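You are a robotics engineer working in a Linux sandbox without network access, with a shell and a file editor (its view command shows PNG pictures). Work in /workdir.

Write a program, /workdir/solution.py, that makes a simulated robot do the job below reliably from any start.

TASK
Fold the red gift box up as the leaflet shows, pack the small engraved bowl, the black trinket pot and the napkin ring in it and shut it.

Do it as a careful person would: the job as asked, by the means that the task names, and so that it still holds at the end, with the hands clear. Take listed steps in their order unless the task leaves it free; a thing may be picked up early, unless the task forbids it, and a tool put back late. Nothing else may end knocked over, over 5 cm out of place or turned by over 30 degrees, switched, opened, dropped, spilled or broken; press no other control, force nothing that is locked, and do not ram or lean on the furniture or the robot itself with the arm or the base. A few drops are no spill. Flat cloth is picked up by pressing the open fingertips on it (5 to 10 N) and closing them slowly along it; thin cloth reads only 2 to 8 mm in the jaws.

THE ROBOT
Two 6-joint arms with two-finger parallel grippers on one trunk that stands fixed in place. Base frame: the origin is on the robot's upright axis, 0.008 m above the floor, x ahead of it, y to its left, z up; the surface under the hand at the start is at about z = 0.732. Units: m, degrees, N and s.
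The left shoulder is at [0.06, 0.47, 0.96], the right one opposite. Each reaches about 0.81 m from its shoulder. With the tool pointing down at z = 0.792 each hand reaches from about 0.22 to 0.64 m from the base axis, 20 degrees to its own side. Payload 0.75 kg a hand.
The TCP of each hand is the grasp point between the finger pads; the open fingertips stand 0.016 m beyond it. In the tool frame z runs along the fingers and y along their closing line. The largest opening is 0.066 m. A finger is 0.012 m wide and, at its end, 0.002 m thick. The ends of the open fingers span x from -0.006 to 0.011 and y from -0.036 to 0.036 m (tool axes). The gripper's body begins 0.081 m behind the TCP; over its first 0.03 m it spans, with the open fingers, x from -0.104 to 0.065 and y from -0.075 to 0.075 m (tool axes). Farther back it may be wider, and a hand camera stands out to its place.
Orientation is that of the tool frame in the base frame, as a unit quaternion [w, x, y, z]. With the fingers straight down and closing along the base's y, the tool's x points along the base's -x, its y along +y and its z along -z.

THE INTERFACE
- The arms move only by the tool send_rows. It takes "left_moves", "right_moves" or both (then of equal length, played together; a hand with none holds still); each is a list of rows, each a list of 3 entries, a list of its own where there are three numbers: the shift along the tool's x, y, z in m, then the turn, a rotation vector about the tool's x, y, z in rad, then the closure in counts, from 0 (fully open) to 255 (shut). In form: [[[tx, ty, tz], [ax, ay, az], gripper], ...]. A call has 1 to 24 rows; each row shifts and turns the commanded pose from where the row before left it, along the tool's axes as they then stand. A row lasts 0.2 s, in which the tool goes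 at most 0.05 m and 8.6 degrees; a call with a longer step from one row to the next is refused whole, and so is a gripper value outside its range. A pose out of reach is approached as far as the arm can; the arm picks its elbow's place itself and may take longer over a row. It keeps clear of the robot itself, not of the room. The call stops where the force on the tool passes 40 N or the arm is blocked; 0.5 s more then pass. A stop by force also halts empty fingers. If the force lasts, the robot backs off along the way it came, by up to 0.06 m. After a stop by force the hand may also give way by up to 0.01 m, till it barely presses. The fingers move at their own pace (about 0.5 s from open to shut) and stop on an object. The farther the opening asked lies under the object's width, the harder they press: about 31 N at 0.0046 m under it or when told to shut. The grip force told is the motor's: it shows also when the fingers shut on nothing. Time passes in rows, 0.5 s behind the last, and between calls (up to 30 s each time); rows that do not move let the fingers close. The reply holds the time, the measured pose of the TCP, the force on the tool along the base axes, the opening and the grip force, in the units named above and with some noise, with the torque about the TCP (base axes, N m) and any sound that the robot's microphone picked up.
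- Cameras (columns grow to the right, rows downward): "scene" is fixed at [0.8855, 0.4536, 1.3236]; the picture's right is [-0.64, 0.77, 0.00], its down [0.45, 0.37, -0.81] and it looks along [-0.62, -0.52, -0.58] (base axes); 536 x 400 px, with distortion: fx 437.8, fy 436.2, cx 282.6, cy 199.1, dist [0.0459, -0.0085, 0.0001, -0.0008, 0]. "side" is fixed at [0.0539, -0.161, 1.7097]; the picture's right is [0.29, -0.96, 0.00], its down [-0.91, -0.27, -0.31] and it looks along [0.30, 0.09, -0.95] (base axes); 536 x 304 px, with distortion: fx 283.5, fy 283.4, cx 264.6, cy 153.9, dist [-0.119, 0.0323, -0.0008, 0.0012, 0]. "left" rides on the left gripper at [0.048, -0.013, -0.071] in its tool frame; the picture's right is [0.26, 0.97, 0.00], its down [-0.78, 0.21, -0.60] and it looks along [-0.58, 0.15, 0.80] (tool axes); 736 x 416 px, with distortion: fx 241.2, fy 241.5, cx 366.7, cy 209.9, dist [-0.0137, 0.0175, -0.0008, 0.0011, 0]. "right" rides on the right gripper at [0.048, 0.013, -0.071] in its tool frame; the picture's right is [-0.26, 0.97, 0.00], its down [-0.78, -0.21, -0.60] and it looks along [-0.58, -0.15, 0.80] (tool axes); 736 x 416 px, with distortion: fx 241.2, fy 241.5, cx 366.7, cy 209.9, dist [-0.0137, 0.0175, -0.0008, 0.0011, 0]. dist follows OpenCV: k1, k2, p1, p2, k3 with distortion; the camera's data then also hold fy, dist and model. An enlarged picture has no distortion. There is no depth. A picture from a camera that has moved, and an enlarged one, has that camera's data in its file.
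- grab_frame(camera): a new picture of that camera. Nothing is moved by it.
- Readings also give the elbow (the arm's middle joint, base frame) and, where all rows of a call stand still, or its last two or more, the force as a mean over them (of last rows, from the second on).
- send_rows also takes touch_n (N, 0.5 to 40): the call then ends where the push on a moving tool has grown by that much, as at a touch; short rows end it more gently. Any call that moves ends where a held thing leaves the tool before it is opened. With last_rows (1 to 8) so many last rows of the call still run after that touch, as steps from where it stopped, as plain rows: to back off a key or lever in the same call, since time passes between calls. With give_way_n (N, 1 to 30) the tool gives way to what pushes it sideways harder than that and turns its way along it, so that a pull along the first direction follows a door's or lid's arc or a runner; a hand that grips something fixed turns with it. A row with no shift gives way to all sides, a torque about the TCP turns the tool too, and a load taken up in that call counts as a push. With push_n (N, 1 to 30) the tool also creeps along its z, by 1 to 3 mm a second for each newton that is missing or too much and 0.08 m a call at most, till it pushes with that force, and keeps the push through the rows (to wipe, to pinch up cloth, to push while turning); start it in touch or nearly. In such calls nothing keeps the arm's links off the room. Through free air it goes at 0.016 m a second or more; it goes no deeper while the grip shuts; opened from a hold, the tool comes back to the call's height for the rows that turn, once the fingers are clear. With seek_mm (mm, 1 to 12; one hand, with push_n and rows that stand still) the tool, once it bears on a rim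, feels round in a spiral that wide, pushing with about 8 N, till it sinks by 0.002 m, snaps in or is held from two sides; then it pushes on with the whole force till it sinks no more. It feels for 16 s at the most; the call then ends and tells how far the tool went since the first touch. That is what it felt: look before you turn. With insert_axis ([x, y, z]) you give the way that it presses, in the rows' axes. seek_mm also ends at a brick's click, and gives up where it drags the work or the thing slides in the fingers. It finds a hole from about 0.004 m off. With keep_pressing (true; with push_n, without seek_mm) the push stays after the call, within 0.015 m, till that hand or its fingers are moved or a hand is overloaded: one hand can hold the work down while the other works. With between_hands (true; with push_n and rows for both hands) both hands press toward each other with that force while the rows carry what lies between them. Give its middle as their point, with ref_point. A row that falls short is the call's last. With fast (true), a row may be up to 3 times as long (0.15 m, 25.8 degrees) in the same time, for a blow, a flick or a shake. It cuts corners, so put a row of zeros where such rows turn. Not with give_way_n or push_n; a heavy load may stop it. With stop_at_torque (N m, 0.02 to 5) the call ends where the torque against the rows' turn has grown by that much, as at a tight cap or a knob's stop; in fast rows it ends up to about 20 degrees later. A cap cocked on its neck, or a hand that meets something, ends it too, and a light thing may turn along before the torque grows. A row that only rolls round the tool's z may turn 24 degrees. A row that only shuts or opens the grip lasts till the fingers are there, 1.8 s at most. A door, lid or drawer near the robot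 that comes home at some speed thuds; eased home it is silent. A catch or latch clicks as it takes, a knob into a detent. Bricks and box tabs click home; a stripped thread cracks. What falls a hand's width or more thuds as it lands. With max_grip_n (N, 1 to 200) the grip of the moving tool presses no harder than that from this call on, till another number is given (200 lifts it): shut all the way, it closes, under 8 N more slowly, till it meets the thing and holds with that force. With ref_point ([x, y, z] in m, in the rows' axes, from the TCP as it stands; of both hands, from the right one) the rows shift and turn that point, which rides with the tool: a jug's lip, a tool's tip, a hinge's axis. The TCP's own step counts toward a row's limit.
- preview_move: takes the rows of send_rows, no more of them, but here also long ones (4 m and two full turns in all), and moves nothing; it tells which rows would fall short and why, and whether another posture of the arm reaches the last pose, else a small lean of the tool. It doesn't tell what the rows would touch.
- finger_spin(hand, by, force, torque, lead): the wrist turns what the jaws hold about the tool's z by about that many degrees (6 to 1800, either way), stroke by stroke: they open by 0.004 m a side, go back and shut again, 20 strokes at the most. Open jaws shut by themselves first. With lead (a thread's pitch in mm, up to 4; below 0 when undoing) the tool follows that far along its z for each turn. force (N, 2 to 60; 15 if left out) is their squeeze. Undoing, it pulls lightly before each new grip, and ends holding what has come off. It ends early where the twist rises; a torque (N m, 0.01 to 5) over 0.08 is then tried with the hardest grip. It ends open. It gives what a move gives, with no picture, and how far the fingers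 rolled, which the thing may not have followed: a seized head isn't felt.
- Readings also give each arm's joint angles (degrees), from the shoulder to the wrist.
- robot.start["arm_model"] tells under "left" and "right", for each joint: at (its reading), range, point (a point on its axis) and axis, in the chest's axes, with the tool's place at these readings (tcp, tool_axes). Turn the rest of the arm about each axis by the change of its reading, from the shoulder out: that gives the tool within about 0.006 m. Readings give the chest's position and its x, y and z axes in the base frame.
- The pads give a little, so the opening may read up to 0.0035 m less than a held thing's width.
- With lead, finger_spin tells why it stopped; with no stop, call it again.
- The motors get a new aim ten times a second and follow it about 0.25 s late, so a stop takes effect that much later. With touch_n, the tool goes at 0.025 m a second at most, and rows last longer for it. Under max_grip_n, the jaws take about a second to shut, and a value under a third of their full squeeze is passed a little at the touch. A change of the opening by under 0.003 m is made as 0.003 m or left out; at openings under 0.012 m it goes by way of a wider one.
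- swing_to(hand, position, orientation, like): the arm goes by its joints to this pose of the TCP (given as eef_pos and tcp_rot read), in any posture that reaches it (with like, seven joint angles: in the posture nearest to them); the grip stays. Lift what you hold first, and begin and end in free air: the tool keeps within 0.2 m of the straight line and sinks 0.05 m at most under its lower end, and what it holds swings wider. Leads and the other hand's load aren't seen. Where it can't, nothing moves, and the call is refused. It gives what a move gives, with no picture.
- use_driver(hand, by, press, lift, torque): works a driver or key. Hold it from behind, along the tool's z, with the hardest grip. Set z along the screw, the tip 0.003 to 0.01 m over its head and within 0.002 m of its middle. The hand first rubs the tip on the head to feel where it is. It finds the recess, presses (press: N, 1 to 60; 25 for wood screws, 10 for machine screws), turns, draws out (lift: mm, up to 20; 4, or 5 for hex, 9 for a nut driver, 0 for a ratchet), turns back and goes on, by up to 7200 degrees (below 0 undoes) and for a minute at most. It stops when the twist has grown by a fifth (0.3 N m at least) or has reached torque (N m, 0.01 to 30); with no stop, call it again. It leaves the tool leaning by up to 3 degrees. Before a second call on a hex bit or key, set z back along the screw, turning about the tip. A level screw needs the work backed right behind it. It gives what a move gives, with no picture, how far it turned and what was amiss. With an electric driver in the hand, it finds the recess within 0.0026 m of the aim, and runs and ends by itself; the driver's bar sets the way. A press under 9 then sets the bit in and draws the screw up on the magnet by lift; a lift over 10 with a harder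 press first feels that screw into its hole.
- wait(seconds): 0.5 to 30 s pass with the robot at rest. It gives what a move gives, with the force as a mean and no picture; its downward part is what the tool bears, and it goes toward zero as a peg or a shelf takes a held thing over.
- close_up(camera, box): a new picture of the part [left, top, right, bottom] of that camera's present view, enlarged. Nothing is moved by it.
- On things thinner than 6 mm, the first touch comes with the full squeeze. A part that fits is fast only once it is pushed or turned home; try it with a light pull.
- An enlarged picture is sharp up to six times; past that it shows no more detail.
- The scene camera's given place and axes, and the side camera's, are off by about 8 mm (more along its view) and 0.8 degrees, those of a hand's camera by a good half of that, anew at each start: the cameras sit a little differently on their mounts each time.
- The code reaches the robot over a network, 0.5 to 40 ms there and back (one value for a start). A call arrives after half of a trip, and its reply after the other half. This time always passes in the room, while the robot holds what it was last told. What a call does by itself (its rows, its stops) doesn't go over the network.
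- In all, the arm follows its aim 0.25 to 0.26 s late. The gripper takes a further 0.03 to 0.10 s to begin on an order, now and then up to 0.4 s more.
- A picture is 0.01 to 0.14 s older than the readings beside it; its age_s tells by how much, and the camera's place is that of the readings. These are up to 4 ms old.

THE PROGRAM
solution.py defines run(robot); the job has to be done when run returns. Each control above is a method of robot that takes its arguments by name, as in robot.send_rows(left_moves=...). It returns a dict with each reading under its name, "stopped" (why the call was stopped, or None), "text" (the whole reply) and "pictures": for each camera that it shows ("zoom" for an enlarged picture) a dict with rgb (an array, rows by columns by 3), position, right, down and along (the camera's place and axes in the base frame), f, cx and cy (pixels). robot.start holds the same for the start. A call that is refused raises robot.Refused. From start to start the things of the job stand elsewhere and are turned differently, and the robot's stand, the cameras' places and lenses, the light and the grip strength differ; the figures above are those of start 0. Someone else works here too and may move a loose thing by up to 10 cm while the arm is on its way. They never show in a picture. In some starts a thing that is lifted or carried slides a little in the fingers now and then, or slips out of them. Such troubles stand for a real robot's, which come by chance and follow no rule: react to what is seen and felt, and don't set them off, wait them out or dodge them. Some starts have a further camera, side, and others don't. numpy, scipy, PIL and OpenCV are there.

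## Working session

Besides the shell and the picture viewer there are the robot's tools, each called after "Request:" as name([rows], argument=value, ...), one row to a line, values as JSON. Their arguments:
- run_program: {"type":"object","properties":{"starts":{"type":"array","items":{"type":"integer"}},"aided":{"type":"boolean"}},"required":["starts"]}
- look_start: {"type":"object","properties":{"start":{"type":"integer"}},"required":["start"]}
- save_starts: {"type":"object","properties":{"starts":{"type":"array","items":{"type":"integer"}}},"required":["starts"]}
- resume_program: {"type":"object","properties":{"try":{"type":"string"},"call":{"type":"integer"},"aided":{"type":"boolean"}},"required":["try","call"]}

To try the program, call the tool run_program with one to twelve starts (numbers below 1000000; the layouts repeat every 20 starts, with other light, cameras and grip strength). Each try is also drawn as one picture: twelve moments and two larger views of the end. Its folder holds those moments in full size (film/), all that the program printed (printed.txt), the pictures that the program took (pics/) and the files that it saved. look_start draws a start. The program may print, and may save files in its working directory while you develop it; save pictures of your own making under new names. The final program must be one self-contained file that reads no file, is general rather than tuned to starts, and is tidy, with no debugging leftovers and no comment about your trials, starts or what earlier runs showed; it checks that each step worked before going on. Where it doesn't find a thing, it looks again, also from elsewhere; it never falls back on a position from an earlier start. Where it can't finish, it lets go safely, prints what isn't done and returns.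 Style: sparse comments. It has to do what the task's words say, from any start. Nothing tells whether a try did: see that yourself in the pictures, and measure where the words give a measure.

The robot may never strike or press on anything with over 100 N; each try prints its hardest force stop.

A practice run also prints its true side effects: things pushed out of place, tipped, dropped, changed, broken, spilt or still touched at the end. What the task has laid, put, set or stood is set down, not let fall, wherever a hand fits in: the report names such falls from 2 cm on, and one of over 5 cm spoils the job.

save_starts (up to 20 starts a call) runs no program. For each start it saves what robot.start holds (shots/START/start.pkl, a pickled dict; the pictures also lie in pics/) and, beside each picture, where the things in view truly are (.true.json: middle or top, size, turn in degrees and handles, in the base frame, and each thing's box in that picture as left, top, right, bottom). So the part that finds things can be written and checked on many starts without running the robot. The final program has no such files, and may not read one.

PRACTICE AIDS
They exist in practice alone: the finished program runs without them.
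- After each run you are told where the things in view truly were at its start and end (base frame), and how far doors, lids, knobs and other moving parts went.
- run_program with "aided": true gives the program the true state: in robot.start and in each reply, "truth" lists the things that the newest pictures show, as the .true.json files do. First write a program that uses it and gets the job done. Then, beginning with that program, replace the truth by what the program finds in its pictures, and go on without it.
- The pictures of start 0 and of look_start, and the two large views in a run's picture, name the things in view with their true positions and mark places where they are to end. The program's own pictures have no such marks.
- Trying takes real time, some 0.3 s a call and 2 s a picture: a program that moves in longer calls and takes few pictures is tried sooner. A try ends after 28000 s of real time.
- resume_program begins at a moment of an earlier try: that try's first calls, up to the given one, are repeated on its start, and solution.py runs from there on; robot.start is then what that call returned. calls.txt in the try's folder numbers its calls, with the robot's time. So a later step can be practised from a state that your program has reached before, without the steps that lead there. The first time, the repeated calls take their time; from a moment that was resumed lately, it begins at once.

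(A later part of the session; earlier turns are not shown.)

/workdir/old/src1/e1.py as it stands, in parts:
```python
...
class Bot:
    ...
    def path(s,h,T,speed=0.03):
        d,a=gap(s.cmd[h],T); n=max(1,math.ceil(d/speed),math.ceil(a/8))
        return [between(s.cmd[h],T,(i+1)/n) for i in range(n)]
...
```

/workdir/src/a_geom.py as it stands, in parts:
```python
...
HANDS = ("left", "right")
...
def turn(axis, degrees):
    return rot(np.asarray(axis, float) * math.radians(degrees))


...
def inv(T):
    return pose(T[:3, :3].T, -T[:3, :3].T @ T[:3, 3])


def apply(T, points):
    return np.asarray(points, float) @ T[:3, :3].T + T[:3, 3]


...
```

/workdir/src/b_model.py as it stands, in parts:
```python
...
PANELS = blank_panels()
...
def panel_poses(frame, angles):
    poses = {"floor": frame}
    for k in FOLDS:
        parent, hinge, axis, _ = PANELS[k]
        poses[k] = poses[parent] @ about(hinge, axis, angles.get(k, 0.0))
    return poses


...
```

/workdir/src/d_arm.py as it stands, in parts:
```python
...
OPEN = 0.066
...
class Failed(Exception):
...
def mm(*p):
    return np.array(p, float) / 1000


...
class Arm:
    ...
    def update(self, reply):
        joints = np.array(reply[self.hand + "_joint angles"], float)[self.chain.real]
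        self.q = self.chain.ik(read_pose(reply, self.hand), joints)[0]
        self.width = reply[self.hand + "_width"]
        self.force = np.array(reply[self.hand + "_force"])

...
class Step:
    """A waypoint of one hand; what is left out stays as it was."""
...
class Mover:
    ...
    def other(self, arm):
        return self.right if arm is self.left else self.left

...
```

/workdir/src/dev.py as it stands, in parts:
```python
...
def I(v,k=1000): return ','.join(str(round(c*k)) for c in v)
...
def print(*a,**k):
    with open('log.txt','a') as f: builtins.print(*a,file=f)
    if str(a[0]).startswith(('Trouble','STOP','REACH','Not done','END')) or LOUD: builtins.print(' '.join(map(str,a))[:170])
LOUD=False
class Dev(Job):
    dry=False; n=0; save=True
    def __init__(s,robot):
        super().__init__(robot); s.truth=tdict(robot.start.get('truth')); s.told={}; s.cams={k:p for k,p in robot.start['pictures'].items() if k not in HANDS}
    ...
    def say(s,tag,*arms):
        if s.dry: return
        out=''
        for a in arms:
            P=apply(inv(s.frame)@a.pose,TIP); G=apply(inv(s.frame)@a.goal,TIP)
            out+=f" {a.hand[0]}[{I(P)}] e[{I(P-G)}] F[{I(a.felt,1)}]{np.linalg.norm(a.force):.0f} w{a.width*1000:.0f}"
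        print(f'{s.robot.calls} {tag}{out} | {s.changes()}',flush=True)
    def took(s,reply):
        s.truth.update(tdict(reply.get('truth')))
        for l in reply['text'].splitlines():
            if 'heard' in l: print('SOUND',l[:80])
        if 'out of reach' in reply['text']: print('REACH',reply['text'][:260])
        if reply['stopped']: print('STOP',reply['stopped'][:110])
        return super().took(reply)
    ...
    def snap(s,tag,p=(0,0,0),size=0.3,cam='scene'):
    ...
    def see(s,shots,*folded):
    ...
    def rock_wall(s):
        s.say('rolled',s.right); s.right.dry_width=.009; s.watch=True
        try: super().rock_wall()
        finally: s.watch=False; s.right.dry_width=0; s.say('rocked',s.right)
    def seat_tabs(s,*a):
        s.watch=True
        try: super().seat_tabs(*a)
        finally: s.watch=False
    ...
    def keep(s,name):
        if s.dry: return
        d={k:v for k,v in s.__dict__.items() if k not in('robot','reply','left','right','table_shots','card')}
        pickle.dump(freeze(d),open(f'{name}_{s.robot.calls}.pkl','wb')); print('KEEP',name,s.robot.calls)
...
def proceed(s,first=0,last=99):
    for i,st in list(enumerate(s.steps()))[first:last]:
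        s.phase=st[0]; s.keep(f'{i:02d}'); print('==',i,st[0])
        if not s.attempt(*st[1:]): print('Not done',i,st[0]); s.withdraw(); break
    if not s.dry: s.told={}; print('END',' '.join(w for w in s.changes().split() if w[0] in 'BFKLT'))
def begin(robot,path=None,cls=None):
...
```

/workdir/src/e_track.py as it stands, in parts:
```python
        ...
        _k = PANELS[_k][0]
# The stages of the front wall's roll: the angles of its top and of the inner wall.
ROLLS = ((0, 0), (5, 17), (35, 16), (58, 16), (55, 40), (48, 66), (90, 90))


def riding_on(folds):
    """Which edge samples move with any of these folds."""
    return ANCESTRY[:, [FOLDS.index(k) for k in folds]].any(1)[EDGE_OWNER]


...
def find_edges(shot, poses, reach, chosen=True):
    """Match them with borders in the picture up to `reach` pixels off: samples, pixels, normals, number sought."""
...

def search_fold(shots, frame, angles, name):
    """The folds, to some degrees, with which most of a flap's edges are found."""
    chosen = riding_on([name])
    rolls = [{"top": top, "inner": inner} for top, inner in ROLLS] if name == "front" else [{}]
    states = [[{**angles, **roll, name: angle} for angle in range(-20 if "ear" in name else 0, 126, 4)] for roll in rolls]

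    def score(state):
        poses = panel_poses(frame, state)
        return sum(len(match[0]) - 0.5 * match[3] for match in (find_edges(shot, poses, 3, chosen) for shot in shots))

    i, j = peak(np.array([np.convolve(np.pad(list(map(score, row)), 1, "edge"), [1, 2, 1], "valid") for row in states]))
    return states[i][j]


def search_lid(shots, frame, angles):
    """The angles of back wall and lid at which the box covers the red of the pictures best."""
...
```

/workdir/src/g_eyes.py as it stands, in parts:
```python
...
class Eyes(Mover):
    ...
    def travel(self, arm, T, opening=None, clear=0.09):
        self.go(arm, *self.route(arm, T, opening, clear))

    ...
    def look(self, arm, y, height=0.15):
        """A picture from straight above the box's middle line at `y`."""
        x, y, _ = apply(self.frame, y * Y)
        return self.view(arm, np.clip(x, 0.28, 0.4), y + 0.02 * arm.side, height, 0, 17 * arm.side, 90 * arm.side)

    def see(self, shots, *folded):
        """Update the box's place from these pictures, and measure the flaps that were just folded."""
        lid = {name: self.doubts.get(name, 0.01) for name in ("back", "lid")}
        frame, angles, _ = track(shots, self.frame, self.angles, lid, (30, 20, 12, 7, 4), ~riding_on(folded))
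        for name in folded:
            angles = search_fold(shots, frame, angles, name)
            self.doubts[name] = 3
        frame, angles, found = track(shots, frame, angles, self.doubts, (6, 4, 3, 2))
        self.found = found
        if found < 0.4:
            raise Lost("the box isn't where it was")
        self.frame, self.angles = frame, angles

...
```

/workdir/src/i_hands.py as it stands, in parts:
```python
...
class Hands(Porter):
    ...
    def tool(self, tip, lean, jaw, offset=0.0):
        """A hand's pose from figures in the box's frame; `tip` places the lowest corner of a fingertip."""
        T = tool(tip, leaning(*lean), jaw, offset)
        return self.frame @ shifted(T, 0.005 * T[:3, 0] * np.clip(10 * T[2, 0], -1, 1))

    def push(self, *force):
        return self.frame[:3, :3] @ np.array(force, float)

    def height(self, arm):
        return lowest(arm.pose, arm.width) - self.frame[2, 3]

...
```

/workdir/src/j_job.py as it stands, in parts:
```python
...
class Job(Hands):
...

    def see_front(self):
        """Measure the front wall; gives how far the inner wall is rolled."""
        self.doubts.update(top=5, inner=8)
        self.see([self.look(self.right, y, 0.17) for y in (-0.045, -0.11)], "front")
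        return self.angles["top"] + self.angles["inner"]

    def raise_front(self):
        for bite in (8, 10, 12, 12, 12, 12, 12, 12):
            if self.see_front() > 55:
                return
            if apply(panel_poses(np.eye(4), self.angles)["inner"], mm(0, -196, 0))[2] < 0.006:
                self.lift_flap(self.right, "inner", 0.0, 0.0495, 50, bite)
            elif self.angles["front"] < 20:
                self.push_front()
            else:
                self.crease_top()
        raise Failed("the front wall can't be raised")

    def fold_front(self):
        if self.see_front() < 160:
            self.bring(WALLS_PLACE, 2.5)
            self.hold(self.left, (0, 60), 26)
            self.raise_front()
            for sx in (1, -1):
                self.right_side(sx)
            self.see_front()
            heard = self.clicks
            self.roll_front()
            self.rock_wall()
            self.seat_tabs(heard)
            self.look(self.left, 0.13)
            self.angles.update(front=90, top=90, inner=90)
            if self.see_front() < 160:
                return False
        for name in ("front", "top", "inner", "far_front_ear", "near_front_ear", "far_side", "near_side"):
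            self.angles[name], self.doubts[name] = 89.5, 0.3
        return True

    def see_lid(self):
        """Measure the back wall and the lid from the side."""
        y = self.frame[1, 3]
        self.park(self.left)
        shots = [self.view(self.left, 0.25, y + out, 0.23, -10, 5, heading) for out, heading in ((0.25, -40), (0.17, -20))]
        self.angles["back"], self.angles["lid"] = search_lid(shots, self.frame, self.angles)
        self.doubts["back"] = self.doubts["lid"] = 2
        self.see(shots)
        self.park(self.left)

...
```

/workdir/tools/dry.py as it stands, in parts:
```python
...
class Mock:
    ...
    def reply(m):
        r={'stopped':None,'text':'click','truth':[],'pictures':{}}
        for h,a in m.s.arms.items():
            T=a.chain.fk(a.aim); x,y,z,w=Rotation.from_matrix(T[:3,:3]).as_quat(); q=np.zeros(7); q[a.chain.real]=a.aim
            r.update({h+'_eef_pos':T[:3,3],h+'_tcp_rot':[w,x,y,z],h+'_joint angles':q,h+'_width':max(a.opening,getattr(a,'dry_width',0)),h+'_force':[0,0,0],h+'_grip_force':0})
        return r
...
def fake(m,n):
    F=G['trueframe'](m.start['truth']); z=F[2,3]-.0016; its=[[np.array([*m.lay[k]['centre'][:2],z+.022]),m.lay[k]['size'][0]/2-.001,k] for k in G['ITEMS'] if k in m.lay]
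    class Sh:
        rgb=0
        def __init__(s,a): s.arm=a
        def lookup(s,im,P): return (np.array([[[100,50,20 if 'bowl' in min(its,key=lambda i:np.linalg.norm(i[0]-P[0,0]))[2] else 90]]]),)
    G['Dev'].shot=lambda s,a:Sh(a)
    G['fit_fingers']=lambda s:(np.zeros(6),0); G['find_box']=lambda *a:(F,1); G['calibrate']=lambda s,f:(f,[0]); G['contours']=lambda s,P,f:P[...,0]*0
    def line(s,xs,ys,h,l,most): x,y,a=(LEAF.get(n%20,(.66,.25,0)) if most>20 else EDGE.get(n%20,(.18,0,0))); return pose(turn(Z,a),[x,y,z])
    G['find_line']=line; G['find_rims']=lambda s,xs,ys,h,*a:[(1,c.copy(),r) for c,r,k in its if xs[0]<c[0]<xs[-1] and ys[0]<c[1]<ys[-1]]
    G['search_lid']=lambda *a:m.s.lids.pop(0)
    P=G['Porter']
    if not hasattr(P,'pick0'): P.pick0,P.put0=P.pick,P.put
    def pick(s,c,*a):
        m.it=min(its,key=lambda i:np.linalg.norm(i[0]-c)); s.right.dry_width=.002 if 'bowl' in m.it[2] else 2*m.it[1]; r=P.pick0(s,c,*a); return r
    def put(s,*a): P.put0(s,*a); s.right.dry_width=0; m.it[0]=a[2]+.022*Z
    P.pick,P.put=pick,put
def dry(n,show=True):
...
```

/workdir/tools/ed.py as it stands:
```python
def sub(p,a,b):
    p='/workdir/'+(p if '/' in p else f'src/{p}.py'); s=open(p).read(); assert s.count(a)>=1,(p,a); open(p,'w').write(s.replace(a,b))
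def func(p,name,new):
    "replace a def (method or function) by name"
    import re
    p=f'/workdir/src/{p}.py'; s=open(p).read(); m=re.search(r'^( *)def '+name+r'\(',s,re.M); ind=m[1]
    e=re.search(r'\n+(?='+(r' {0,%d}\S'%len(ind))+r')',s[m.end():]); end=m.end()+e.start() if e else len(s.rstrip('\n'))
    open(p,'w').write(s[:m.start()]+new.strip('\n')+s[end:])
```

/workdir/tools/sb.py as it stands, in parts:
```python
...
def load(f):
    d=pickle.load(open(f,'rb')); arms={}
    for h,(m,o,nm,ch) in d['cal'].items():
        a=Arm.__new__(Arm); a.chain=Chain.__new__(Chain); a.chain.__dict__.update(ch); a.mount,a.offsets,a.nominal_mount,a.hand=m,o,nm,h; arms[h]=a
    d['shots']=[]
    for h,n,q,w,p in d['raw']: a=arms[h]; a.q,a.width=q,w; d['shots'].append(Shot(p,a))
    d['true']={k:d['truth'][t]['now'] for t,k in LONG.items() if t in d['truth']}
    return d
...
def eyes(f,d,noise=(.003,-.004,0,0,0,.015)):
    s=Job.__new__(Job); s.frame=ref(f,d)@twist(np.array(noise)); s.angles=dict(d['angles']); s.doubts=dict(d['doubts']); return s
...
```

View /tmp/a.png

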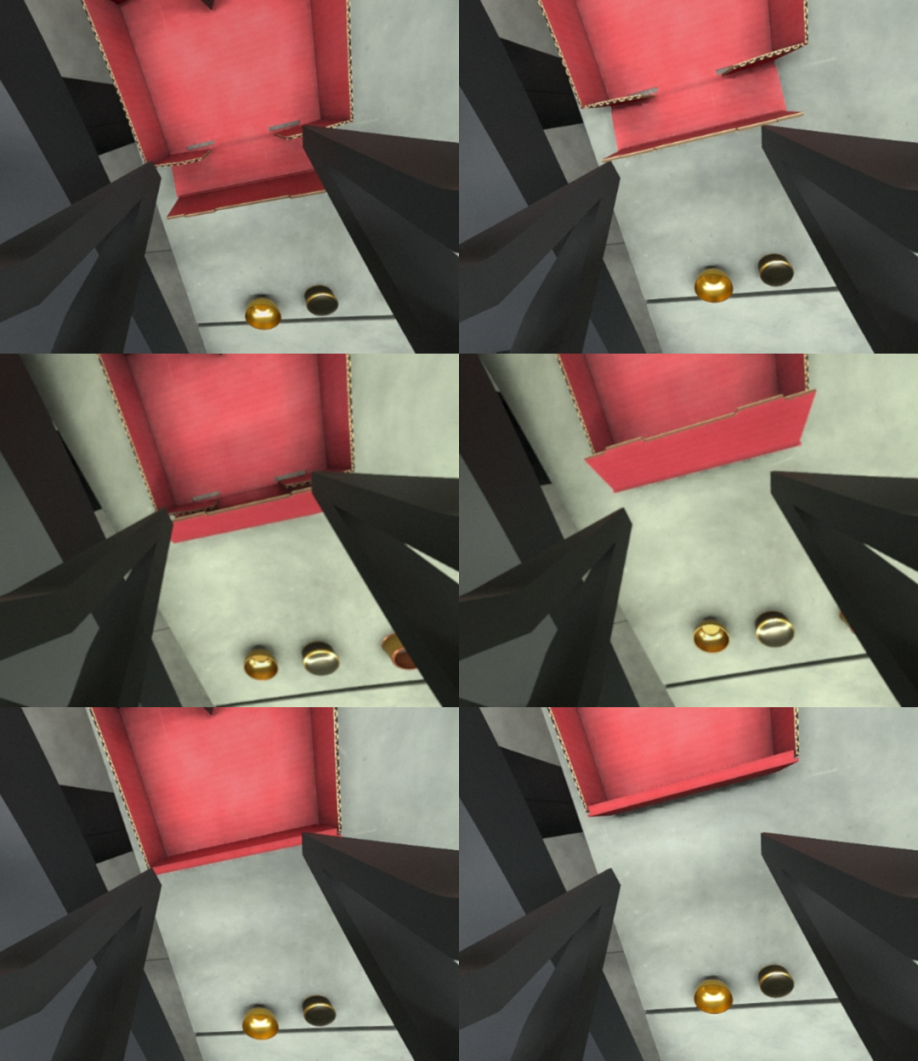

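```bash
cd /workdir && PYTHONPATH=tools python3 - <<'E'
from ed import *
s=open('src/e_track.py').read()
s=s[:s.index('def search_fold(')]+'''def search_flap(shots, frame, angles, name):
    """The fold, to some degrees, with which most of a flap's edges are found."""
    states = [{**angles, name: angle} for angle in range(-20 if "ear" in name else 0, 126, 4)]

    def score(state):
        matches = [find_edges(shot, panel_poses(frame, state), 3, riding_on([name])) for shot in shots]
        return sum(len(match[0]) - 0.5 * match[3] for match in matches)

    return states[np.argmax(np.convolve(np.pad(list(map(score, states)), 1, "edge"), [1, 2, 1], "valid"))]


def search_wall(shots, frame, angles, name):
    """The folds of the front or the back wall, and of what hangs on it, with which the box covers the red best."""
    reds = [((2 * shot.red - 1) * (1 - shot.fingers))[::2, ::2] for shot in shots]
    views = [inv(shot.camera) for shot in shots]

    def state(wall, beyond):
        if name == "back":
            return {**angles, "back": wall, "lid": beyond}
        top = np.interp(beyond, [0, 22, 74, 180], [0, 3, 58, 90])
        return {**angles, "front": wall, "top": top, "inner": beyond - top}

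    def cover(pair):
        outlines = [PANELS[k][3] @ T[:3, :2].T + T[:3, 3] for k, T in panel_poses(frame, state(*pair)).items()]
        score = 0
        for shot, view, red in zip(shots, views, reds):
            mask = np.zeros(red.shape, np.uint8)
            pixels = np.round(shot.pixels(apply(view, np.vstack(outlines))) / 2).astype(np.int32)
            for corners in np.split(pixels, np.cumsum([len(outline) for outline in outlines[:-1]])):
                cv2.fillPoly(mask, [corners], 1)
            score += red[mask > 0].sum()
        return score

    wall, beyond = max(itertools.product(range(0, 91, 10), range(0, 91 if name == "back" else 181, 10)), key=cover)
    return state(*max(itertools.product(range(wall - 12, min(wall + 13, 91), 2), range(beyond - 14, beyond + 15, 2)), key=cover))
'''
s=s.replace('''# The stages of the front wall's roll: the angles of its top and of the inner wall.
ROLLS = ((0, 0), (5, 17), (35, 16), (58, 16), (55, 40), (48, 66), (90, 90))
''','')
open('src/e_track.py','w').write(s)
sub('src/g_eyes.py','angles = search_fold(shots, frame, angles, name)','angles = (search_wall if name == "front" else search_flap)(shots, frame, angles, name)')
sub('src/j_job.py','self.angles["back"], self.angles["lid"] = search_lid(shots, self.frame, self.angles)','self.angles = search_wall(shots, self.frame, self.angles, "back")')
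sub('tools/dry.py',"G['search_lid']=lambda *a:m.s.lids.pop(0)","G['search_wall']=lambda s,f,a,n:{**a,**dict(zip(('back','lid'),m.s.lids.pop(0)))}")
E
python3 - <<'E'
import sys; sys.path.insert(0,'/workdir/tools')
from sb import *
out=[]
for f in sorted(glob.glob(f'/workdir/runs/094*/see*.pkl')):
    d=load(f)
    if 'front' not in d['folded']: continue
    s=eyes(f,d,(.001,-.001,0,0,0,0)); a=search_wall(d['shots'],s.frame,{**s.angles,**d['true']},'front'); t=d['true']
    out.append((round(t['front']),round(t['top']+t['inner']),a['front'],round(a['top']+a['inner'])))
print(' | '.join('%d,%d>%d,%d'%o for o in sorted(set(out))))
E
```

```text
0,0>-4,6 | 0,0>-4,8 | 0,0>-2,2 | 0,0>0,-2 | 0,0>0,0 | 0,13>0,12 | 0,14>-2,18 | 0,15>-2,18 | 1,12>0,12 | 17,73>20,74 | 18,73>16,78 | 18,73>20,74 | 20,72>18,78 | 22,69>18,76 | 22,69>22,72 | 37,20>38,22 | 37,21>34,26 | 37,21>36,24 | 38,21>34,28 | 42,77>44,74 | 43,77>44,74 | 43,78>44,76 | 45,75>46,72 | 49,79>50,76 | 49,79>50,78 | 50,78>50,78 | 51,77>52,76 | 52,77>52,78 | 52,78>52,78 | 52,78>54,76 | 90,179>90,74 | 90,179>90,78 | 90,179>90,80 | 90,179>90,82 | 90,179>90,84 | 90,179>90,88 | 90,179>90,92
```

```bash
cd /workdir && PYTHONPATH=tools python3 - <<'E'
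from ed import *
func('src/j_job.py','see_front','''    def see_front(self):
        """Measure the front wall, and tell whether it stands locked."""
        x, y, _ = self.frame[:3, 3]
        self.doubts.update(top=3, inner=3)
        self.see([self.look(self.right, -0.1, 0.17), self.view(self.right, x - 0.06, y - 0.14, 0.15, 0, -5, 35)], "front")
        return self.angles["front"] > 82 and self.clicks > 0
''')
sub('src/j_job.py','''            if self.see_front() > 55:
''','''            self.see_front()
            if self.angles["top"] + self.angles["inner"] > 55:
''')
sub('src/j_job.py','''        if self.see_front() < 160:
            self.bring''','''        if not self.see_front():
            self.bring''')
sub('src/j_job.py','if self.see_front() < 160:','if not self.see_front():')
sub('src/dev.py',"print('REACH',reply['text'][:260])","print('REACH',*[l[:10]+l[l.find('row'):] for l in reply['text'].splitlines() if 'out of reach' in l])")
sub('src/dev.py',"print('STOP',reply['stopped'][:110])","print('STOP',s.robot.calls,where(),reply['stopped'][11:].replace('the force on the tool passed its limit at','').split(' (the read')[0].split(';')[0])\n        for h in HANDS:\n            if np.linalg.norm(reply[h+'_force'])>33: print('high',s.robot.calls,where(),h,I(reply[h+'_force'],1))")
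sub('src/dev.py',"LOUD=False\n","""LOUD=False
import traceback
def where(): return '>'.join(f.name for f in traceback.extract_stack() if hasattr(Job,f.name) and f.name not in('took','send','play','go','braced','attempt'))[-40:]
""")
sub('src/dev.py',"builtins.print(' '.join(map(str,a))[:170])","'Trouble: stopped' in ' '.join(map(str,a)) or builtins.print(' '.join(map(str,a))[:170])")
sub('src/dev.py',"F[{I(a.felt,1)}]{np.linalg.norm(a.force):.0f}","F[{I(a.felt,1)}][{I(a.force,1)}]")
E
cat > src/x.py <<'E'
from dev import *  # BUILD-DROP
class Fr(Dev):
    def roll_front(s):
        global LOUD
        s.keep('r'); LOUD=True; s.fine=True
        try: super().roll_front()
        finally: s.fine=False
    fine=False
    def braced(s,arm,steps):
        if not s.fine or len(steps)>6: return super().braced(arm,steps)
        for st in steps: super().braced(arm,[st]); s.say('b',arm)
def run(robot):
    s=begin(robot,'094_start202/07',Fr)
    try: s.fold_front()
    except Failed as e: s.say('failed',s.right); s.snap('f',mm(0,-80,30),.25)
E
./bb; ls runs/094_start*/07_*
```

```text
runs/094_start202/07_284.pkl
runs/094_start204/07_267.pkl
runs/094_start207/07_258.pkl
runs/094_start212/07_240.pklTraceback (most recent call last):
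  File "<stdin>", line 2, in <module>
  File "/workdir/tools/ed.py", line 6, in func
    p=f'/workdir/src/{p}.py'; s=open(p).read(); m=re.search(r'^( *)def '+name+r'\(',s,re.M); ind=m[1]
                                ~~~~^^^
FileNotFoundError: [Errno 2] No such file or directory: '/workdir/src/src/j_job.py.py'
```

```bash
cd /workdir && cat tools/ed.py; grep -n "riding_on\|def peak" src/*.py | cut -c1-120
```

```text
def sub(p,a,b):
    p='/workdir/'+(p if '/' in p else f'src/{p}.py'); s=open(p).read(); assert s.count(a)>=1,(p,a); open(p,'w').write(s.replace(a,b))
def func(p,name,new):
    "replace a def (method or function) by name"
    import re
    p=f'/workdir/src/{p}.py'; s=open(p).read(); m=re.search(r'^( *)def '+name+r'\(',s,re.M); ind=m[1]
    e=re.search(r'\n+(?='+(r' {0,%d}\S'%len(ind))+r')',s[m.end():]); end=m.end()+e.start() if e else len(s.rstrip('\n'))
    open(p,'w').write(s[:m.start()]+new.strip('\n')+s[end:])
src/a_geom.py:80:def peak(score):
src/e_track.py:11:def riding_on(folds):
src/e_track.py:198:        matches = [find_edges(shot, panel_poses(frame, state), 3, riding_on([name])) for shot in shot
src/g_eyes.py:136:        frame, angles, _ = track(shots, self.frame, self.angles, lid, (30, 20, 12, 7, 4), ~riding_on(f
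```

```bash
cd /workdir && sed -i "s|    p=f'/workdir/src/{p}.py'; s=open(p).read(); m=|    p='/workdir/'+(p if '/' in p else f'src/{p}.py'); s=open(p).read(); m=|" tools/ed.py && PYTHONPATH=tools python3 - <<'E'
from ed import *
func('src/j_job.py','see_front','''    def see_front(self):
        """Measure the front wall, and tell whether it stands locked."""
        x, y, _ = self.frame[:3, 3]
        self.doubts.update(top=3, inner=3)
        self.see([self.look(self.right, -0.1, 0.17), self.view(self.right, x - 0.06, y - 0.14, 0.15, 0, -5, 35)], "front")
        return self.angles["front"] > 82 and self.clicks > 0
''')
sub('src/j_job.py','''            if self.see_front() > 55:
''','''            self.see_front()
            if self.angles["top"] + self.angles["inner"] > 55:
''')
sub('src/j_job.py','''        if self.see_front() < 160:
            self.bring''','''        if not self.see_front():
            self.bring''')
sub('src/j_job.py','if self.see_front() < 160:','if not self.see_front():')
sub('src/dev.py',"print('REACH',reply['text'][:260])","print('REACH',*[l[:10]+l[l.find('row'):] for l in reply['text'].splitlines() if 'out of reach' in l])")
sub('src/dev.py',"print('STOP',reply['stopped'][:110])","print('STOP',s.robot.calls,where(),reply['stopped'][11:].replace('the force on the tool passed its limit at','').split(' (the read')[0].split(';')[0])\n        for h in HANDS:\n            if np.linalg.norm(reply[h+'_force'])>33: print('high',s.robot.calls,where(),h,I(reply[h+'_force'],1))")
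sub('src/dev.py',"LOUD=False\n","""LOUD=False
import traceback
def where(): return '>'.join(f.name for f in traceback.extract_stack() if hasattr(Job,f.name) and f.name not in('took','send','play','go','braced','attempt'))[-40:]
""")
sub('src/dev.py',"builtins.print(' '.join(map(str,a))[:170])","'Trouble: stopped' in ' '.join(map(str,a)) or builtins.print(' '.join(map(str,a))[:170])")
sub('src/dev.py',"F[{I(a.felt,1)}]{np.linalg.norm(a.force):.0f}","F[{I(a.felt,1)}][{I(a.force,1)}]")
E
./bb; grep -n "^def print\|^    def say" solution.py
```

```text
1662:def print(*a,**k):
1678:    def say(s,tag,*arms):
```

Request:
resume_program(try="094_start202", call=284, aided=true)

```text
start 202: the program ran to its end; ended at 735 s after 76 calls; force stops 1, the hardest at 42 N; side effects: bx box is still touched; bx box roll is still touched; picture: runs/095_start202/film.png
truly, at the start (base frame, m): red gift box middle [0.28, 0.073, 0.733], turned 25.0 degrees; small engraved bowl middle [0.276, -0.232, 0.744], turned -70.0 degrees; red gift box inside top [0.28, 0.074, 0.735], turned 25.0 degrees; black trinket pot middle [0.346, -0.168, 0.744], turned -177.0 degrees; napkin ring middle [0.534, -0.166, 0.744], turned -121.0 degrees; red gift box inner wall middle [0.354, -0.083, 0.733], turned to -0.0 degrees (shut 90.0, open 0.0); red gift box wall top middle [0.342, -0.056, 0.733], turned to -0.0 degrees (shut 90.0, open 0.0); red gift box back wall middle [0.232, 0.175, 0.733], turned to -0.0 degrees (shut 90.0, open 0.0); red gift box front wall middle [0.329, -0.029, 0.733], turned to -0.0 degrees (shut 90.0, open 0.0); red gift box right side middle [0.391, 0.126, 0.733], turned to 0.0 degrees (shut 90.0, open 0.0); red gift box left side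 middle [0.169, 0.02, 0.733], turned to 0.0 degrees (shut 90.0, open 0.0); red gift box right back ear middle [0.343, 0.227, 0.733], turned to 0.0 degrees (shut 90.0, open 0.0); red gift box left back ear middle [0.121, 0.122, 0.733], turned to 0.0 degrees (shut 90.0, open 0.0); red gift box right front ear middle [0.44, 0.024, 0.733], turned to -0.0 degrees (shut 90.0, open 0.0); red gift box left front ear middle [0.218, -0.082, 0.733], turned to -0.0 degrees (shut 90.0, open 0.0); red gift box lid middle [0.185, 0.273, 0.733], turned to -0.0 degrees (shut 90.0, open 0.0)
truly, at the end (base frame, m): red gift box middle [0.361, -0.003, 0.733], turned 1.0 degrees; small engraved bowl middle [0.325, -0.368, 0.744], turned -76.0 degrees; red gift box inside top [0.361, -0.001, 0.735], turned 1.0 degrees; black trinket pot middle [0.419, -0.375, 0.744], turned -113.0 degrees; napkin ring middle [0.537, -0.37, 0.744], turned -122.0 degrees; red gift box wall top middle [0.363, -0.086, 0.787], turned to 73.1 degrees (shut 90.0, open 0.0); red gift box inner wall middle [0.362, -0.056, 0.787], turned to 18.2 degrees (shut 90.0, open 0.0); red gift box back wall middle [0.359, 0.11, 0.733], turned to 0.0 degrees (shut 90.0, open 0.0); red gift box front wall middle [0.363, -0.089, 0.76], turned to 90.7 degrees (shut 90.0, open 0.0); red gift box right front ear middle [0.432, -0.081, 0.762], turned to 97.5 degrees (shut 90.0, open 0.0); red gift box right back ear middle [0.428, 0.083, 0.762], turned to 86.5 degrees (shut 90.0, open 0.0); red gift box left back ear middle [0.291, 0.081, 0.762], turned to 84.5 degrees (shut 90.0, open 0.0); red gift box left front ear middle [0.294, -0.084, 0.762], turned to 97.5 degrees (shut 90.0, open 0.0); red gift box right side middle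 [0.459, -0.001, 0.76], turned to 86.5 degrees (shut 90.0, open 0.0); red gift box left side middle [0.263, -0.005, 0.76], turned to 86.5 degrees (shut 90.0, open 0.0); red gift box lid middle [0.357, 0.218, 0.733], turned to -0.0 degrees (shut 90.0, open 0.0)
truly, parts that move: red gift box inner wall turns from 90 (shut) to 0 (open) degrees: -0 at the start, -0.2 to 42.6 on the way, 18.2 at the end; red gift box wall top turns from 90 (shut) to 0 (open) degrees: -0 at the start, -2.1 to 100 on the way, 73.1 at the end; red gift box back wall turns from 90 (shut) to 0 (open) degrees: -0 at the start, -0.1 to 0.1 on the way, 0 at the end; red gift box front wall turns from 90 (shut) to 0 (open) degrees: -0 at the start, -0 to 90.8 on the way, 90.7 at the end; red gift box right side turns from 90 (shut) to 0 (open) degrees: 0 at the start, 0 to 144.3 on the way, 86.5 at the end; red gift box left side turns from 90 (shut) to 0 (open) degrees: 0 at the start, 0 to 147.2 on the way, 86.5 at the end; red gift box right back ear turns from 90 (shut) to 0 (open) degrees: 0 at the start, -22.2 to 147.5 on the way, 86.5 at the end; red gift box left back ear turns from 90 (shut) to 0 (open) degrees: 0 at the start, -29.4 to 144.6 on the way, 84.5 at the end
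354 b r[22,-79,69] e[2,3,8] F[1,4,-5][-1,-1,8] w41 | F=86 nFE=89 nS=86
355 b r[24,-74,62] e[4,3,11] F[1,5,-17][-6,-7,10] w38 | F=84 T=59
356 b r[24,-70,54] e[4,5,14] F[1,1,-9][-6,-7,16] w41 | F=83 I=21 T=75 fS=86
357 b r[24,-70,53] e[4,7,15] F[2,0,-10][-5,-6,16] w29 | F=89 I=20 T=73 fFE=96 nFE=96
358 b r[24,-68,53] e[4,8,25] F[6,5,-23][-9,-9,27] w30 | F=91 I=19 fFE=98 nFE=98
STOP 359 fold_front>roll_front>roll_front row 3 (right hand):  42 N
359 failed r[24,-69,53] e[0,0,0] F[0,0,-5][-2,-3,8] w29 | I=18
```

```bash
cd /workdir; PYTHONPATH=tools python3 - <<'E'
from ed import *
func('i_hands','roll_front','''    def roll_front(self):
        """Raise the front wall with one finger and bring the inner wall down over the ears with the other."""
        arm, down = self.right, 0

        def at(y, z, lean, opening=66):
            T = self.tool(mm(20, y, z), (0, -lean), Y, -opening / 2000)
            return Step(T, opening / 1000, self.push(0, lean / 30, -down), 0.004)

        def on_wall(front, up):
            return at(*(turn(-X, front) @ [0, -up, -1.6] - 86.5 * Y)[1:], 42 + front / 8)

        start = self.angles["front"] - 7 if self.angles["front"] > 35 else 2
        self.travel(arm, on_wall(start, 75).T, OPEN, clear=0.11)
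        self.braced(arm, [on_wall(front, 45) for front in np.linspace(start, 82, 8)])
        down = 3
        for z, lean, opening in ((41, 52, 55), (38, 52, 44), (37, 42, 40), (37, 32, 38), (36, 22, 38), (36, 12, 39),
                                 (35, 3, 40), (33, 0, 35), (30, 0, 30), (24, 0, 30), (17, 0, 30), (16, 0, 30)):
            self.braced(arm, [at(-93, z, lean, opening)])
            down = np.clip(down + 350 * (arm.pose - arm.goal)[2, 3], 0, 15)
        if self.height(arm) > 0.03:
            raise Failed("the inner wall won't roll over")
''')
E
ls runs/095_start202/r_*; cat > src/x.py <<'E'
from dev import *  # BUILD-DROP
LOUD=True
class Fr(Dev):
    fine=True
    def braced(s,arm,steps):
        super().braced(arm,steps)
        if s.fine: s.say(f'{-arm.press[2]:.0f}',arm)
def run(robot):
    s=begin(robot,'095_start202/r',Fr)
    try: s.roll_front(); s.fine=False; s.rock_wall(); s.keep('s'); s.seat_tabs(0)
    except Failed as e: s.say('failed',s.right); s.snap('f',mm(0,-80,30),.25)
E
./bb
```

```text
runs/095_start202/r_350.pkl
```

Request:
resume_program(try="095_start202", call=350, aided=true)

```text
start 202: the program ran to its end; ended at 767 s after 29 calls; force stops 0; side effects: none; picture: runs/096_start202/film.png
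truly, at the start (base frame, m): red gift box middle [0.28, 0.073, 0.733], turned 25.0 degrees; small engraved bowl middle [0.276, -0.232, 0.744], turned -70.0 degrees; red gift box inside top [0.28, 0.074, 0.735], turned 25.0 degrees; black trinket pot middle [0.346, -0.168, 0.744], turned -177.0 degrees; napkin ring middle [0.534, -0.166, 0.744], turned -121.0 degrees; red gift box inner wall middle [0.354, -0.083, 0.733], turned to -0.0 degrees (shut 90.0, open 0.0); red gift box wall top middle [0.342, -0.056, 0.733], turned to -0.0 degrees (shut 90.0, open 0.0); red gift box back wall middle [0.232, 0.175, 0.733], turned to -0.0 degrees (shut 90.0, open 0.0); red gift box front wall middle [0.329, -0.029, 0.733], turned to -0.0 degrees (shut 90.0, open 0.0); red gift box right side middle [0.391, 0.126, 0.733], turned to 0.0 degrees (shut 90.0, open 0.0); red gift box left side middle [0.169, 0.02, 0.733], turned to 0.0 degrees (shut 90.0, open 0.0); red gift box right back ear middle [0.343, 0.227, 0.733], turned to 0.0 degrees (shut 90.0, open 0.0); red gift box left back ear middle [0.121, 0.122, 0.733], turned to 0.0 degrees (shut 90.0, open 0.0); red gift box right front ear middle [0.44, 0.024, 0.733], turned to -0.0 degrees (shut 90.0, open 0.0); red gift box left front ear middle [0.218, -0.082, 0.733], turned to -0.0 degrees (shut 90.0, open 0.0); red gift box lid middle [0.185, 0.273, 0.733], turned to -0.0 degrees (shut 90.0, open 0.0)
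truly, at the end (base frame, m): red gift box middle [0.361, -0.003, 0.733], turned 0.0 degrees; small engraved bowl middle [0.325, -0.368, 0.744], turned -76.0 degrees; red gift box inside top [0.361, -0.001, 0.735], turned 0.0 degrees; black trinket pot middle [0.419, -0.375, 0.744], turned -113.0 degrees; napkin ring middle [0.537, -0.37, 0.744], turned -122.0 degrees; red gift box front wall middle [0.362, -0.09, 0.76], turned to 89.5 degrees (shut 90.0, open 0.0); red gift box inner wall middle [0.362, -0.083, 0.76], turned to 85.8 degrees (shut 90.0, open 0.0); red gift box wall top middle [0.362, -0.086, 0.786], turned to 93.5 degrees (shut 90.0, open 0.0); red gift box right front ear middle [0.429, -0.086, 0.76], turned to 89.6 degrees (shut 90.0, open 0.0); red gift box left side middle [0.265, -0.004, 0.76], turned to 89.7 degrees (shut 90.0, open 0.0); red gift box left front ear middle [0.295, -0.087, 0.76], turned to 89.6 degrees (shut 90.0, open 0.0); red gift box right side middle [0.458, -0.002, 0.76], turned to 89.7 degrees (shut 90.0, open 0.0); red gift box left back ear middle [0.293, 0.083, 0.76], turned to 84.5 degrees (shut 90.0, open 0.0); red gift box back wall middle [0.36, 0.11, 0.733], turned to -0.0 degrees (shut 90.0, open 0.0); red gift box right back ear middle [0.428, 0.083, 0.76], turned to 86.5 degrees (shut 90.0, open 0.0); red gift box left lid wing middle [0.247, 0.221, 0.733], turned to 0.2 degrees (shut 90.0, open 0.0)
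truly, parts that move: red gift box inner wall turns from 90 (shut) to 0 (open) degrees: -0 at the start, -0.2 to 99.4 on the way, 85.8 at the end; red gift box wall top turns from 90 (shut) to 0 (open) degrees: -0 at the start, -2.1 to 100 on the way, 93.5 at the end; red gift box back wall turns from 90 (shut) to 0 (open) degrees: -0 at the start, -0 to 0.1 on the way, -0 at the end; red gift box front wall turns from 90 (shut) to 0 (open) degrees: -0 at the start, -0 to 90.5 on the way, 89.5 at the end; red gift box right side turns from 90 (shut) to 0 (open) degrees: 0 at the start, 0 to 92 on the way, 89.7 at the end; red gift box left side turns from 90 (shut) to 0 (open) degrees: 0 at the start, 0 to 92 on the way, 89.7 at the end; red gift box right back ear turns from 90 (shut) to 0 (open) degrees: 0 at the start, 0 to 86.6 on the way, 86.5 at the end; red gift box left back ear turns from 90 (shut) to 0 (open) degrees: 0 at the start, 0 to 84.6 on the way, 84.5 at the end
353 0 r[21,-77,71] e[1,-3,0] F[2,9,-3][-6,-7,1] w66 | F=82 I=14 T=58 bowl=325,-368,744 box=361,-3,733y1 fBE=86 fFE=89 fS=85 nBE=84 nFE=89 nS=86 pot=419,-375,744 ring=537,
354 3 r[21,-79,61] e[1,-3,-2] F[3,8,-6][-3,-4,3] w55 | F=83
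355 2 r[22,-83,54] e[2,-3,-1] F[2,8,-3][1,-2,3] w45 | F=81 nFE=88
356 2 r[21,-81,49] e[1,-3,-1] F[1,8,-11][-2,-3,-3] w42 | I=18 T=63
357 2 r[21,-80,48] e[1,-3,0] F[0,5,-12][-3,-4,1] w39 | I=21 T=72
358 2 r[22,-77,46] e[2,-1,3] F[0,3,-12][-5,-7,3] w39 | F=84 I=25 T=74 fFE=93 fS=86 nFE=90
359 3 r[21,-75,43] e[1,-1,3] F[1,2,-12][-4,-7,4] w39 | F=86 I=29 T=79 fFE=96 fS=89 nFE=93 nS=88
360 4 r[21,-76,36] e[1,-3,0] F[0,-2,0][-4,-7,4] w39 | F=87 I=30 T=92 fFE=89 nFE=89 nS=89
361 4 r[21,-76,34] e[1,0,1] F[0,-2,-1][-4,-6,5] w35 | F=88 I=35 T=94 fFE=90 nFE=90
362 4 r[21,-76,32] e[1,2,2] F[2,0,-15][2,6,3] w30 | I=40 T=95 fS=90 nS=90
363 5 r[21,-78,27] e[1,0,3] F[1,0,-12][1,4,8] w30 | I=47 T=97
364 6 r[21,-78,16] e[1,0,-1] F[0,-2,-8][2,4,6] w30 | F=89 I=58
365 6 r[21,-79,16] e[1,-1,0] F[0,-2,-5][2,4,5] w30 | 
365 rolled r[21,-79,16] e[1,-1,0] F[0,-2,-5][2,4,5] w30 | 
SOUND heard: click, click
368 rocked r[21,-84,15] e[0,0,0] F[-1,-2,2][6,10,-5] w8 | F=90 I=99 T=81 box=362,-3,733y1 fS=89
KEEP s 368
high 376 seat_tabs>seat_tabs left 6,-17,29
377 rest l[-74,-81,56] e[-1,3,-1] F[-1,1,-20][6,-15,28] w0 r[21,-86,15] e[0,-2,0] F[0,-1,2][6,9,-7] w9 | I=88 T=92 box=362,-5,733y1 fS=90
```

```bash
cd /workdir; sed -n '1,/== 3/p' runs/094_start202/log.txt | cut -c1-170; echo; sed -n '/== 3/,/== 7/p' runs/094_start204/log.txt | cut -c1-150;  echo; sed -n '/== 8/,$p' runs/094_start204/log.txt | grep -v KEEP | cut -c1-150
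cat > src/x.py <<'E'
from dev import *  # BUILD-DROP
def run(robot): proceed(begin(robot,'094_start212/07'),7,8)
E
./bb
```

```text
KEEP 00 0
== 0 finding the box
KEEP 01 28
== 1 making room
STOP stopped in row 9 (right hand): the held thing left the tool; the commanded pose is now the measured one
Trouble: stopped in row 9 (right hand): the held thing left the tool; the commanded pose is now the measured one
KEEP 02 89
== 2 laying the box straight
93 see 0.72 283,77,731y25  | bowl=325,-368,744 box=280,73,733y25 pot=419,-375,744 ring=537,-370,744
104 see 0.97 343,57,731y5  | box=340,52,733y5
114 see 0.97 346,58,731y2  | box=344,54,733y2
KEEP 03 142
== 3 the far side

== 3 the far side
145 see 0.96 357,64,744y2  | 
150 see 0.95 356,65,744y2  | box=348,59,745y2
162 see 0.93 355,65,744y3 fS19 | box=346,60,745y3 fS=16
168 see 0.94 354,64,744y4  | box=346,59,745y3
175 see 0.92 355,63,744y4 fS86 | box=346,58,745y4 fBE=-11 fFE=-11 fS=86
KEEP 04 176
== 4 the near side
180 see 0.97 355,62,744y4  | 
188 see 0.94 405,-32,744y0  | box=395,-35,745y0
193 see 0.95 405,-30,744y1  | 
207 see 0.95 405,-31,744y1 nS10 | box=395,-37,745y1 nS=12
213 see 0.94 403,-32,744y1  | box=394,-38,745y1
220 see 0.95 404,-33,744y1 nS86 | nBE=-12 nFE=-12 nS=86
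KEEP 05 221
== 5 the back ears
225 see 0.95 403,-36,744y1  | box=393,-40,745y1
233 see 0.95 362,-5,744y-0  | box=352,-8,745y-1
237 see 0.88 363,-4,744y-0 nBE-14 fBE-19 | 
247 see 0.88 363,-5,744y-0 fS86 nBE86 fBE88 | box=352,-9,745y-1 fBE=88 fS=77 nBE=86 nS=81
KEEP 06 248
== 6 the front ears
252 see 0.87 361,-7,744y-1 fS82 | box=351,-10,745y-1
256 see 0.79 361,-6,744y-1 fS83 nFE-17 fFE-19 | 
266 see 0.93 362,-6,744y-1 nFE86 fFE88 | fFE=88 fS=78 nFE=86
KEEP 07 267
== 7 the front wall

== 8 squaring the back ears
592 see 0.82 377,23,744y-5  | 
600 see 0.89 366,-4,744y0  | box=355,-8,745y0
604 see 0.91 366,-6,744y0 nBE84 fBE87 | B=-1 box=355,-8,746y0
610 see 0.93 366,-6,744y0 nBE91 fBE87 | B=0 box=355,-9,745y0 nBE=92
== 9 the far lid wing
615 see 0.88 365,-5,744y0  | 
623 see 0.90 356,-89,744y0  | box=345,-92,745y0
628 see 0.88 354,-88,744y0  | 
640 see 0.89 355,-88,744y1 fW2 | box=347,-92,745y1 fW=17
646 see 0.89 354,-88,744y1 fW2 | 
655 see 0.88 355,-88,744y1 fW10 | fW=26
661 see 0.89 354,-89,744y1 fW10 | box=346,-93,745y1
668 see 0.89 356,-89,744y1 fW95 | fW=94
== 10 the near lid wing
673 see 0.92 357,-91,744y2  | box=346,-94,745y1
681 see 0.91 392,-100,744y0  | box=381,-104,745y0
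686 see 0.91 389,-99,744y-0  | 
699 see 0.91 390,-101,744y0 nW17 | box=381,-105,745y0 nW=22
705 see 0.91 389,-102,744y0 nW17 | box=380,-107,745y0
712 see 0.89 389,-103,744y0 nW95 | box=379,-107,745y0 nW=96
== 11 the lid flap
717 see 0.90 390,-104,744y0  | box=379,-108,745y0
722 see 0.90 389,-103,744y0  | 
735 see 0.90 387,-105,744y-0 K16 | K=18 box=378,-109,745y0
741 see 0.91 387,-106,744y-0  | box=377,-110,745y0
749 see 0.90 387,-105,744y-0 K80 | K=78
== 12 the back wall
754 see 0.92 388,-107,744y-0  | 
762 see 0.96 389,-109,744y-0  | 
778 see 0.94 390,-110,744y-1 B19 L1 | B=20 L=-1 box=378,-111,745y-1 fBE=88 nW=94
794 see 0.94 390,-110,744y-1 B39 L3 | B=41 L=0 box=378,-112,745y-1
== 13 packing
808 see 0.87 388,-110,744y-1 B39 L3 | B=40
824 see 0.89 388,-110,744y-1 B39 L3 | pot=334,-87,757
841 see 0.86 388,-110,744y-1 B39 L3 | ring=430,-87,758
859 see 0.86 388,-110,744y-1 B39 L3 | bowl=386,-143,759
== 14 shutting the lid
866 see 0.94 389,-111,744y-1 B38 L4 | 
889 see 0.95 390,-109,744y-1 B86 L93 K78 | B=88 K=88 L=92 bowl=386,-141,759 box=378,-109,745y-1 fBE=90 fW=93 nBE=90 pot=334,-85,757 ring=430,-85,758
END B=88 F=90 K=88 L=92 T=93
```

Request:
resume_program(try="094_start212", call=240, aided=true)

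```text
start 212: the program ran to its end; ended at 709 s after 102 calls; force stops 0; side effects: none; picture: runs/097_start212/film.png
truly, at the start (base frame, m): red gift box middle [0.377, -0.009, 0.747], turned 2.0 degrees; small engraved bowl middle [0.304, -0.256, 0.758], turned -94.0 degrees; red gift box inside top [0.377, -0.007, 0.749], turned 2.0 degrees; black trinket pot middle [0.556, -0.155, 0.758], turned 83.0 degrees; napkin ring middle [0.416, -0.265, 0.757], turned -2.0 degrees; red gift box inner wall middle [0.383, -0.181, 0.747], turned to -0.0 degrees (shut 90.0, open 0.0); red gift box wall top middle [0.382, -0.152, 0.747], turned to -0.0 degrees (shut 90.0, open 0.0); red gift box left side middle [0.254, -0.013, 0.747], turned to 0.0 degrees (shut 90.0, open 0.0); red gift box left back ear middle [0.25, 0.1, 0.747], turned to 0.0 degrees (shut 90.0, open 0.0); red gift box back wall middle [0.373, 0.105, 0.747], turned to -0.0 degrees (shut 90.0, open 0.0); red gift box front wall middle [0.381, -0.122, 0.747], turned to -0.0 degrees (shut 90.0, open 0.0); red gift box right front ear middle [0.504, -0.117, 0.747], turned to -0.0 degrees (shut 90.0, open 0.0); red gift box left front ear middle [0.258, -0.125, 0.747], turned to -0.0 degrees (shut 90.0, open 0.0); red gift box left lid wing middle [0.257, 0.212, 0.747], turned to 0.0 degrees (shut 90.0, open 0.0); red gift box lid middle [0.369, 0.213, 0.747], turned to 0.0 degrees (shut 90.0, open 0.0); red gift box right side middle [0.5, -0.004, 0.747], turned to 0.0 degrees (shut 90.0, open 0.0)
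truly, at the end (base frame, m): red gift box middle [0.362, -0.006, 0.747], turned -1.0 degrees; small engraved bowl middle [0.51, -0.377, 0.758], turned -94.0 degrees; red gift box inside top [0.362, -0.004, 0.749], turned -1.0 degrees; black trinket pot middle [0.331, -0.416, 0.758], turned 84.0 degrees; napkin ring middle [0.415, -0.374, 0.757], turned -2.0 degrees; red gift box wall top middle [0.361, -0.09, 0.8], turned to 86.3 degrees (shut 90.0, open 0.0); red gift box left front ear middle [0.293, -0.089, 0.774], turned to 89.6 degrees (shut 90.0, open 0.0); red gift box front wall middle [0.361, -0.093, 0.774], turned to 89.5 degrees (shut 90.0, open 0.0); red gift box inner wall middle [0.361, -0.086, 0.775], turned to 92.9 degrees (shut 90.0, open 0.0); red gift box right front ear middle [0.428, -0.09, 0.774], turned to 89.6 degrees (shut 90.0, open 0.0); red gift box left side middle [0.265, -0.005, 0.774], turned to 89.4 degrees (shut 90.0, open 0.0); red gift box lid flap middle [0.366, 0.319, 0.747], turned to 0.0 degrees (shut 90.0, open 0.0); red gift box right side middle [0.459, -0.007, 0.774], turned to 89.4 degrees (shut 90.0, open 0.0); red gift box left back ear middle [0.295, 0.08, 0.774], turned to 84.9 degrees (shut 90.0, open 0.0); red gift box left lid wing middle [0.252, 0.22, 0.747], turned to 0.1 degrees (shut 90.0, open 0.0); red gift box lid middle [0.365, 0.215, 0.747], turned to 0.0 degrees (shut 90.0, open 0.0)
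truly, parts that move: red gift box inner wall turns from 90 (shut) to 0 (open) degrees: -0 at the start, -0 to 99.4 on the way, 92.9 at the end; red gift box wall top turns from 90 (shut) to 0 (open) degrees: -0 at the start, -0.8 to 102.1 on the way, 86.3 at the end; red gift box left side turns from 90 (shut) to 0 (open) degrees: 0 at the start, 0 to 146.7 on the way, 89.4 at the end; red gift box left back ear turns from 90 (shut) to 0 (open) degrees: 0 at the start, -27.9 to 146.4 on the way, 84.9 at the end; red gift box back wall turns from 90 (shut) to 0 (open) degrees: -0 at the start, -0 to 0.2 on the way, -0 at the end; red gift box front wall turns from 90 (shut) to 0 (open) degrees: -0 at the start, -0 to 90.5 on the way, 89.5 at the end; red gift box right front ear turns from 90 (shut) to 0 (open) degrees: -0 at the start, -27.9 to 150.7 on the way, 89.6 at the end; red gift box left front ear turns from 90 (shut) to 0 (open) degrees: -0 at the start, -27.9 to 148.8 on the way, 89.6 at the end
REACH left hand row 1 (row 1: the arm would meet the robot's body; short by 0.006 m and 1.0 degrees)
Trouble: a pose was out of reach
END F=90 T=86
```

```bash
cd /workdir && sed -n '/== 7/,$p' runs/097_start212/log.txt | cut -c1-170; (for k in wing side; do python3 tools/sb.py 094 $k 4; echo; done) > /tmp/o1 & (for k in tuck ear; do python3 tools/sb.py 094 $k 4; echo; done) > /tmp/o2; wait; cat /tmp/o1 /tmp/o2 | paste -sd'|'
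```

```text
== 7 the front wall
244 see 0.95 360,-5,748y-1 F-1 T1 I5 | bowl=510,-377,758 box=362,-10,747y0 fBE=87 fFE=84 fS=79 nBE=85 nFE=87 nS=80 pot=331,-416,758 ring=415,-374,757
248 see 0.92 359,-6,748y-0 I5 | 
254 see 0.95 361,-6,748y-1 F-1 T2 I3 | 
high 259 fold_front>raise_front>lift_flap left -2,9,33
high 260 fold_front>raise_front>lift_flap left 1,11,33
high 261 fold_front>raise_front>lift_flap left 6,11,32
high 262 fold_front>raise_front>lift_flap left 5,10,32
271 see 0.94 362,-4,748y1 F1 T2 I9 | I=15 T=-1 box=364,-8,747y1
high 273 fold_front>raise_front>push_front left 2,2,33
280 see 0.93 362,-3,748y1 F36 T4 I18 | F=37 I=19 T=1 fFE=87
293 see 0.95 362,-3,748y1 F19 T57 I15 | F=17 I=14 T=59
306 see 0.92 361,-2,748y0 F19 T57 I14 | box=362,-7,747y1 fFE=88 fS=87 nS=87
high 308 fold_front>roll_front left 1,1,34
high 309 fold_front>roll_front left 1,2,34
high 310 fold_front>roll_front left 2,2,33
high 312 fold_front>roll_front left 1,0,33
high 315 fold_front>roll_front left 2,-2,34
high 316 fold_front>roll_front left 2,-2,34
high 317 fold_front>roll_front left 2,-1,34
high 318 fold_front>roll_front left 3,-3,33
high 319 fold_front>roll_front left 2,-2,33
high 320 fold_front>roll_front left 2,-2,33
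high 321 fold_front>roll_front left 3,-1,33
321 rolled r[16,-78,15] e[-4,0,-1] F[-1,-2,1][2,4,5] w30 | F=89 I=60 T=97 fFE=90 fS=90 nFE=90 nS=90
SOUND heard: click, click
high 323 fold_front>rock_wall>rock_wall left 3,-1,33
324 rocked r[15,-84,15] e[0,0,0] F[-1,-2,8][9,12,-6] w8 | F=90 I=99 T=81 box=362,-7,747y0 fS=89 nS=89
REACH left hand row 1 (row 1: the arm would meet the robot's body; short by 0.006 m and 1.0 degrees)
Trouble: a pose was out of reach
342 see 0.86 360,0,748y-1 F89 T61 I23 nFE84 | I=93 T=86 box=362,-6,747y-1
END F=90 T=86
|204/640 0.89 e-2,1 2/17 0s|204/655 0.88 e-3,0 10/26 0s.|207/404 0.89 e0,0 10/19 0s.|212/373 0.91 e-2,-1 5/13 0s|212/388 0.91 e-2,-1 11/25 0s.||202/163 0.96 e-2,4 10/12 0s|202/176 0.95 e-1,3 85/85 0s......||204/735 0.91 e-1,0 10/18 0s.|207/519 0.88 e0,1 -3/17 0s..|212/468 0.91 e-1,1 25/16 0s..||202/224 0.95 e-2,3 14/18 0s.|202/254 0.93 e0,2 -9/-8 -19/-13 0s.|202/273 0.80 e2,-1 -20/-8 -18/-13 0s.....|204/256 0.91 e0,0 -12/-11 -16/-12 0s...|204/699 0.91 e-2,1 17/22 0s.....|207/247 0.89 e1,0 -10/-10 -17/-12 0s....|207/481 0.92 e0,1 19/26 0s.....|212/229 0.80 e0,0 -13/-13 -18/-12 0s.....
```

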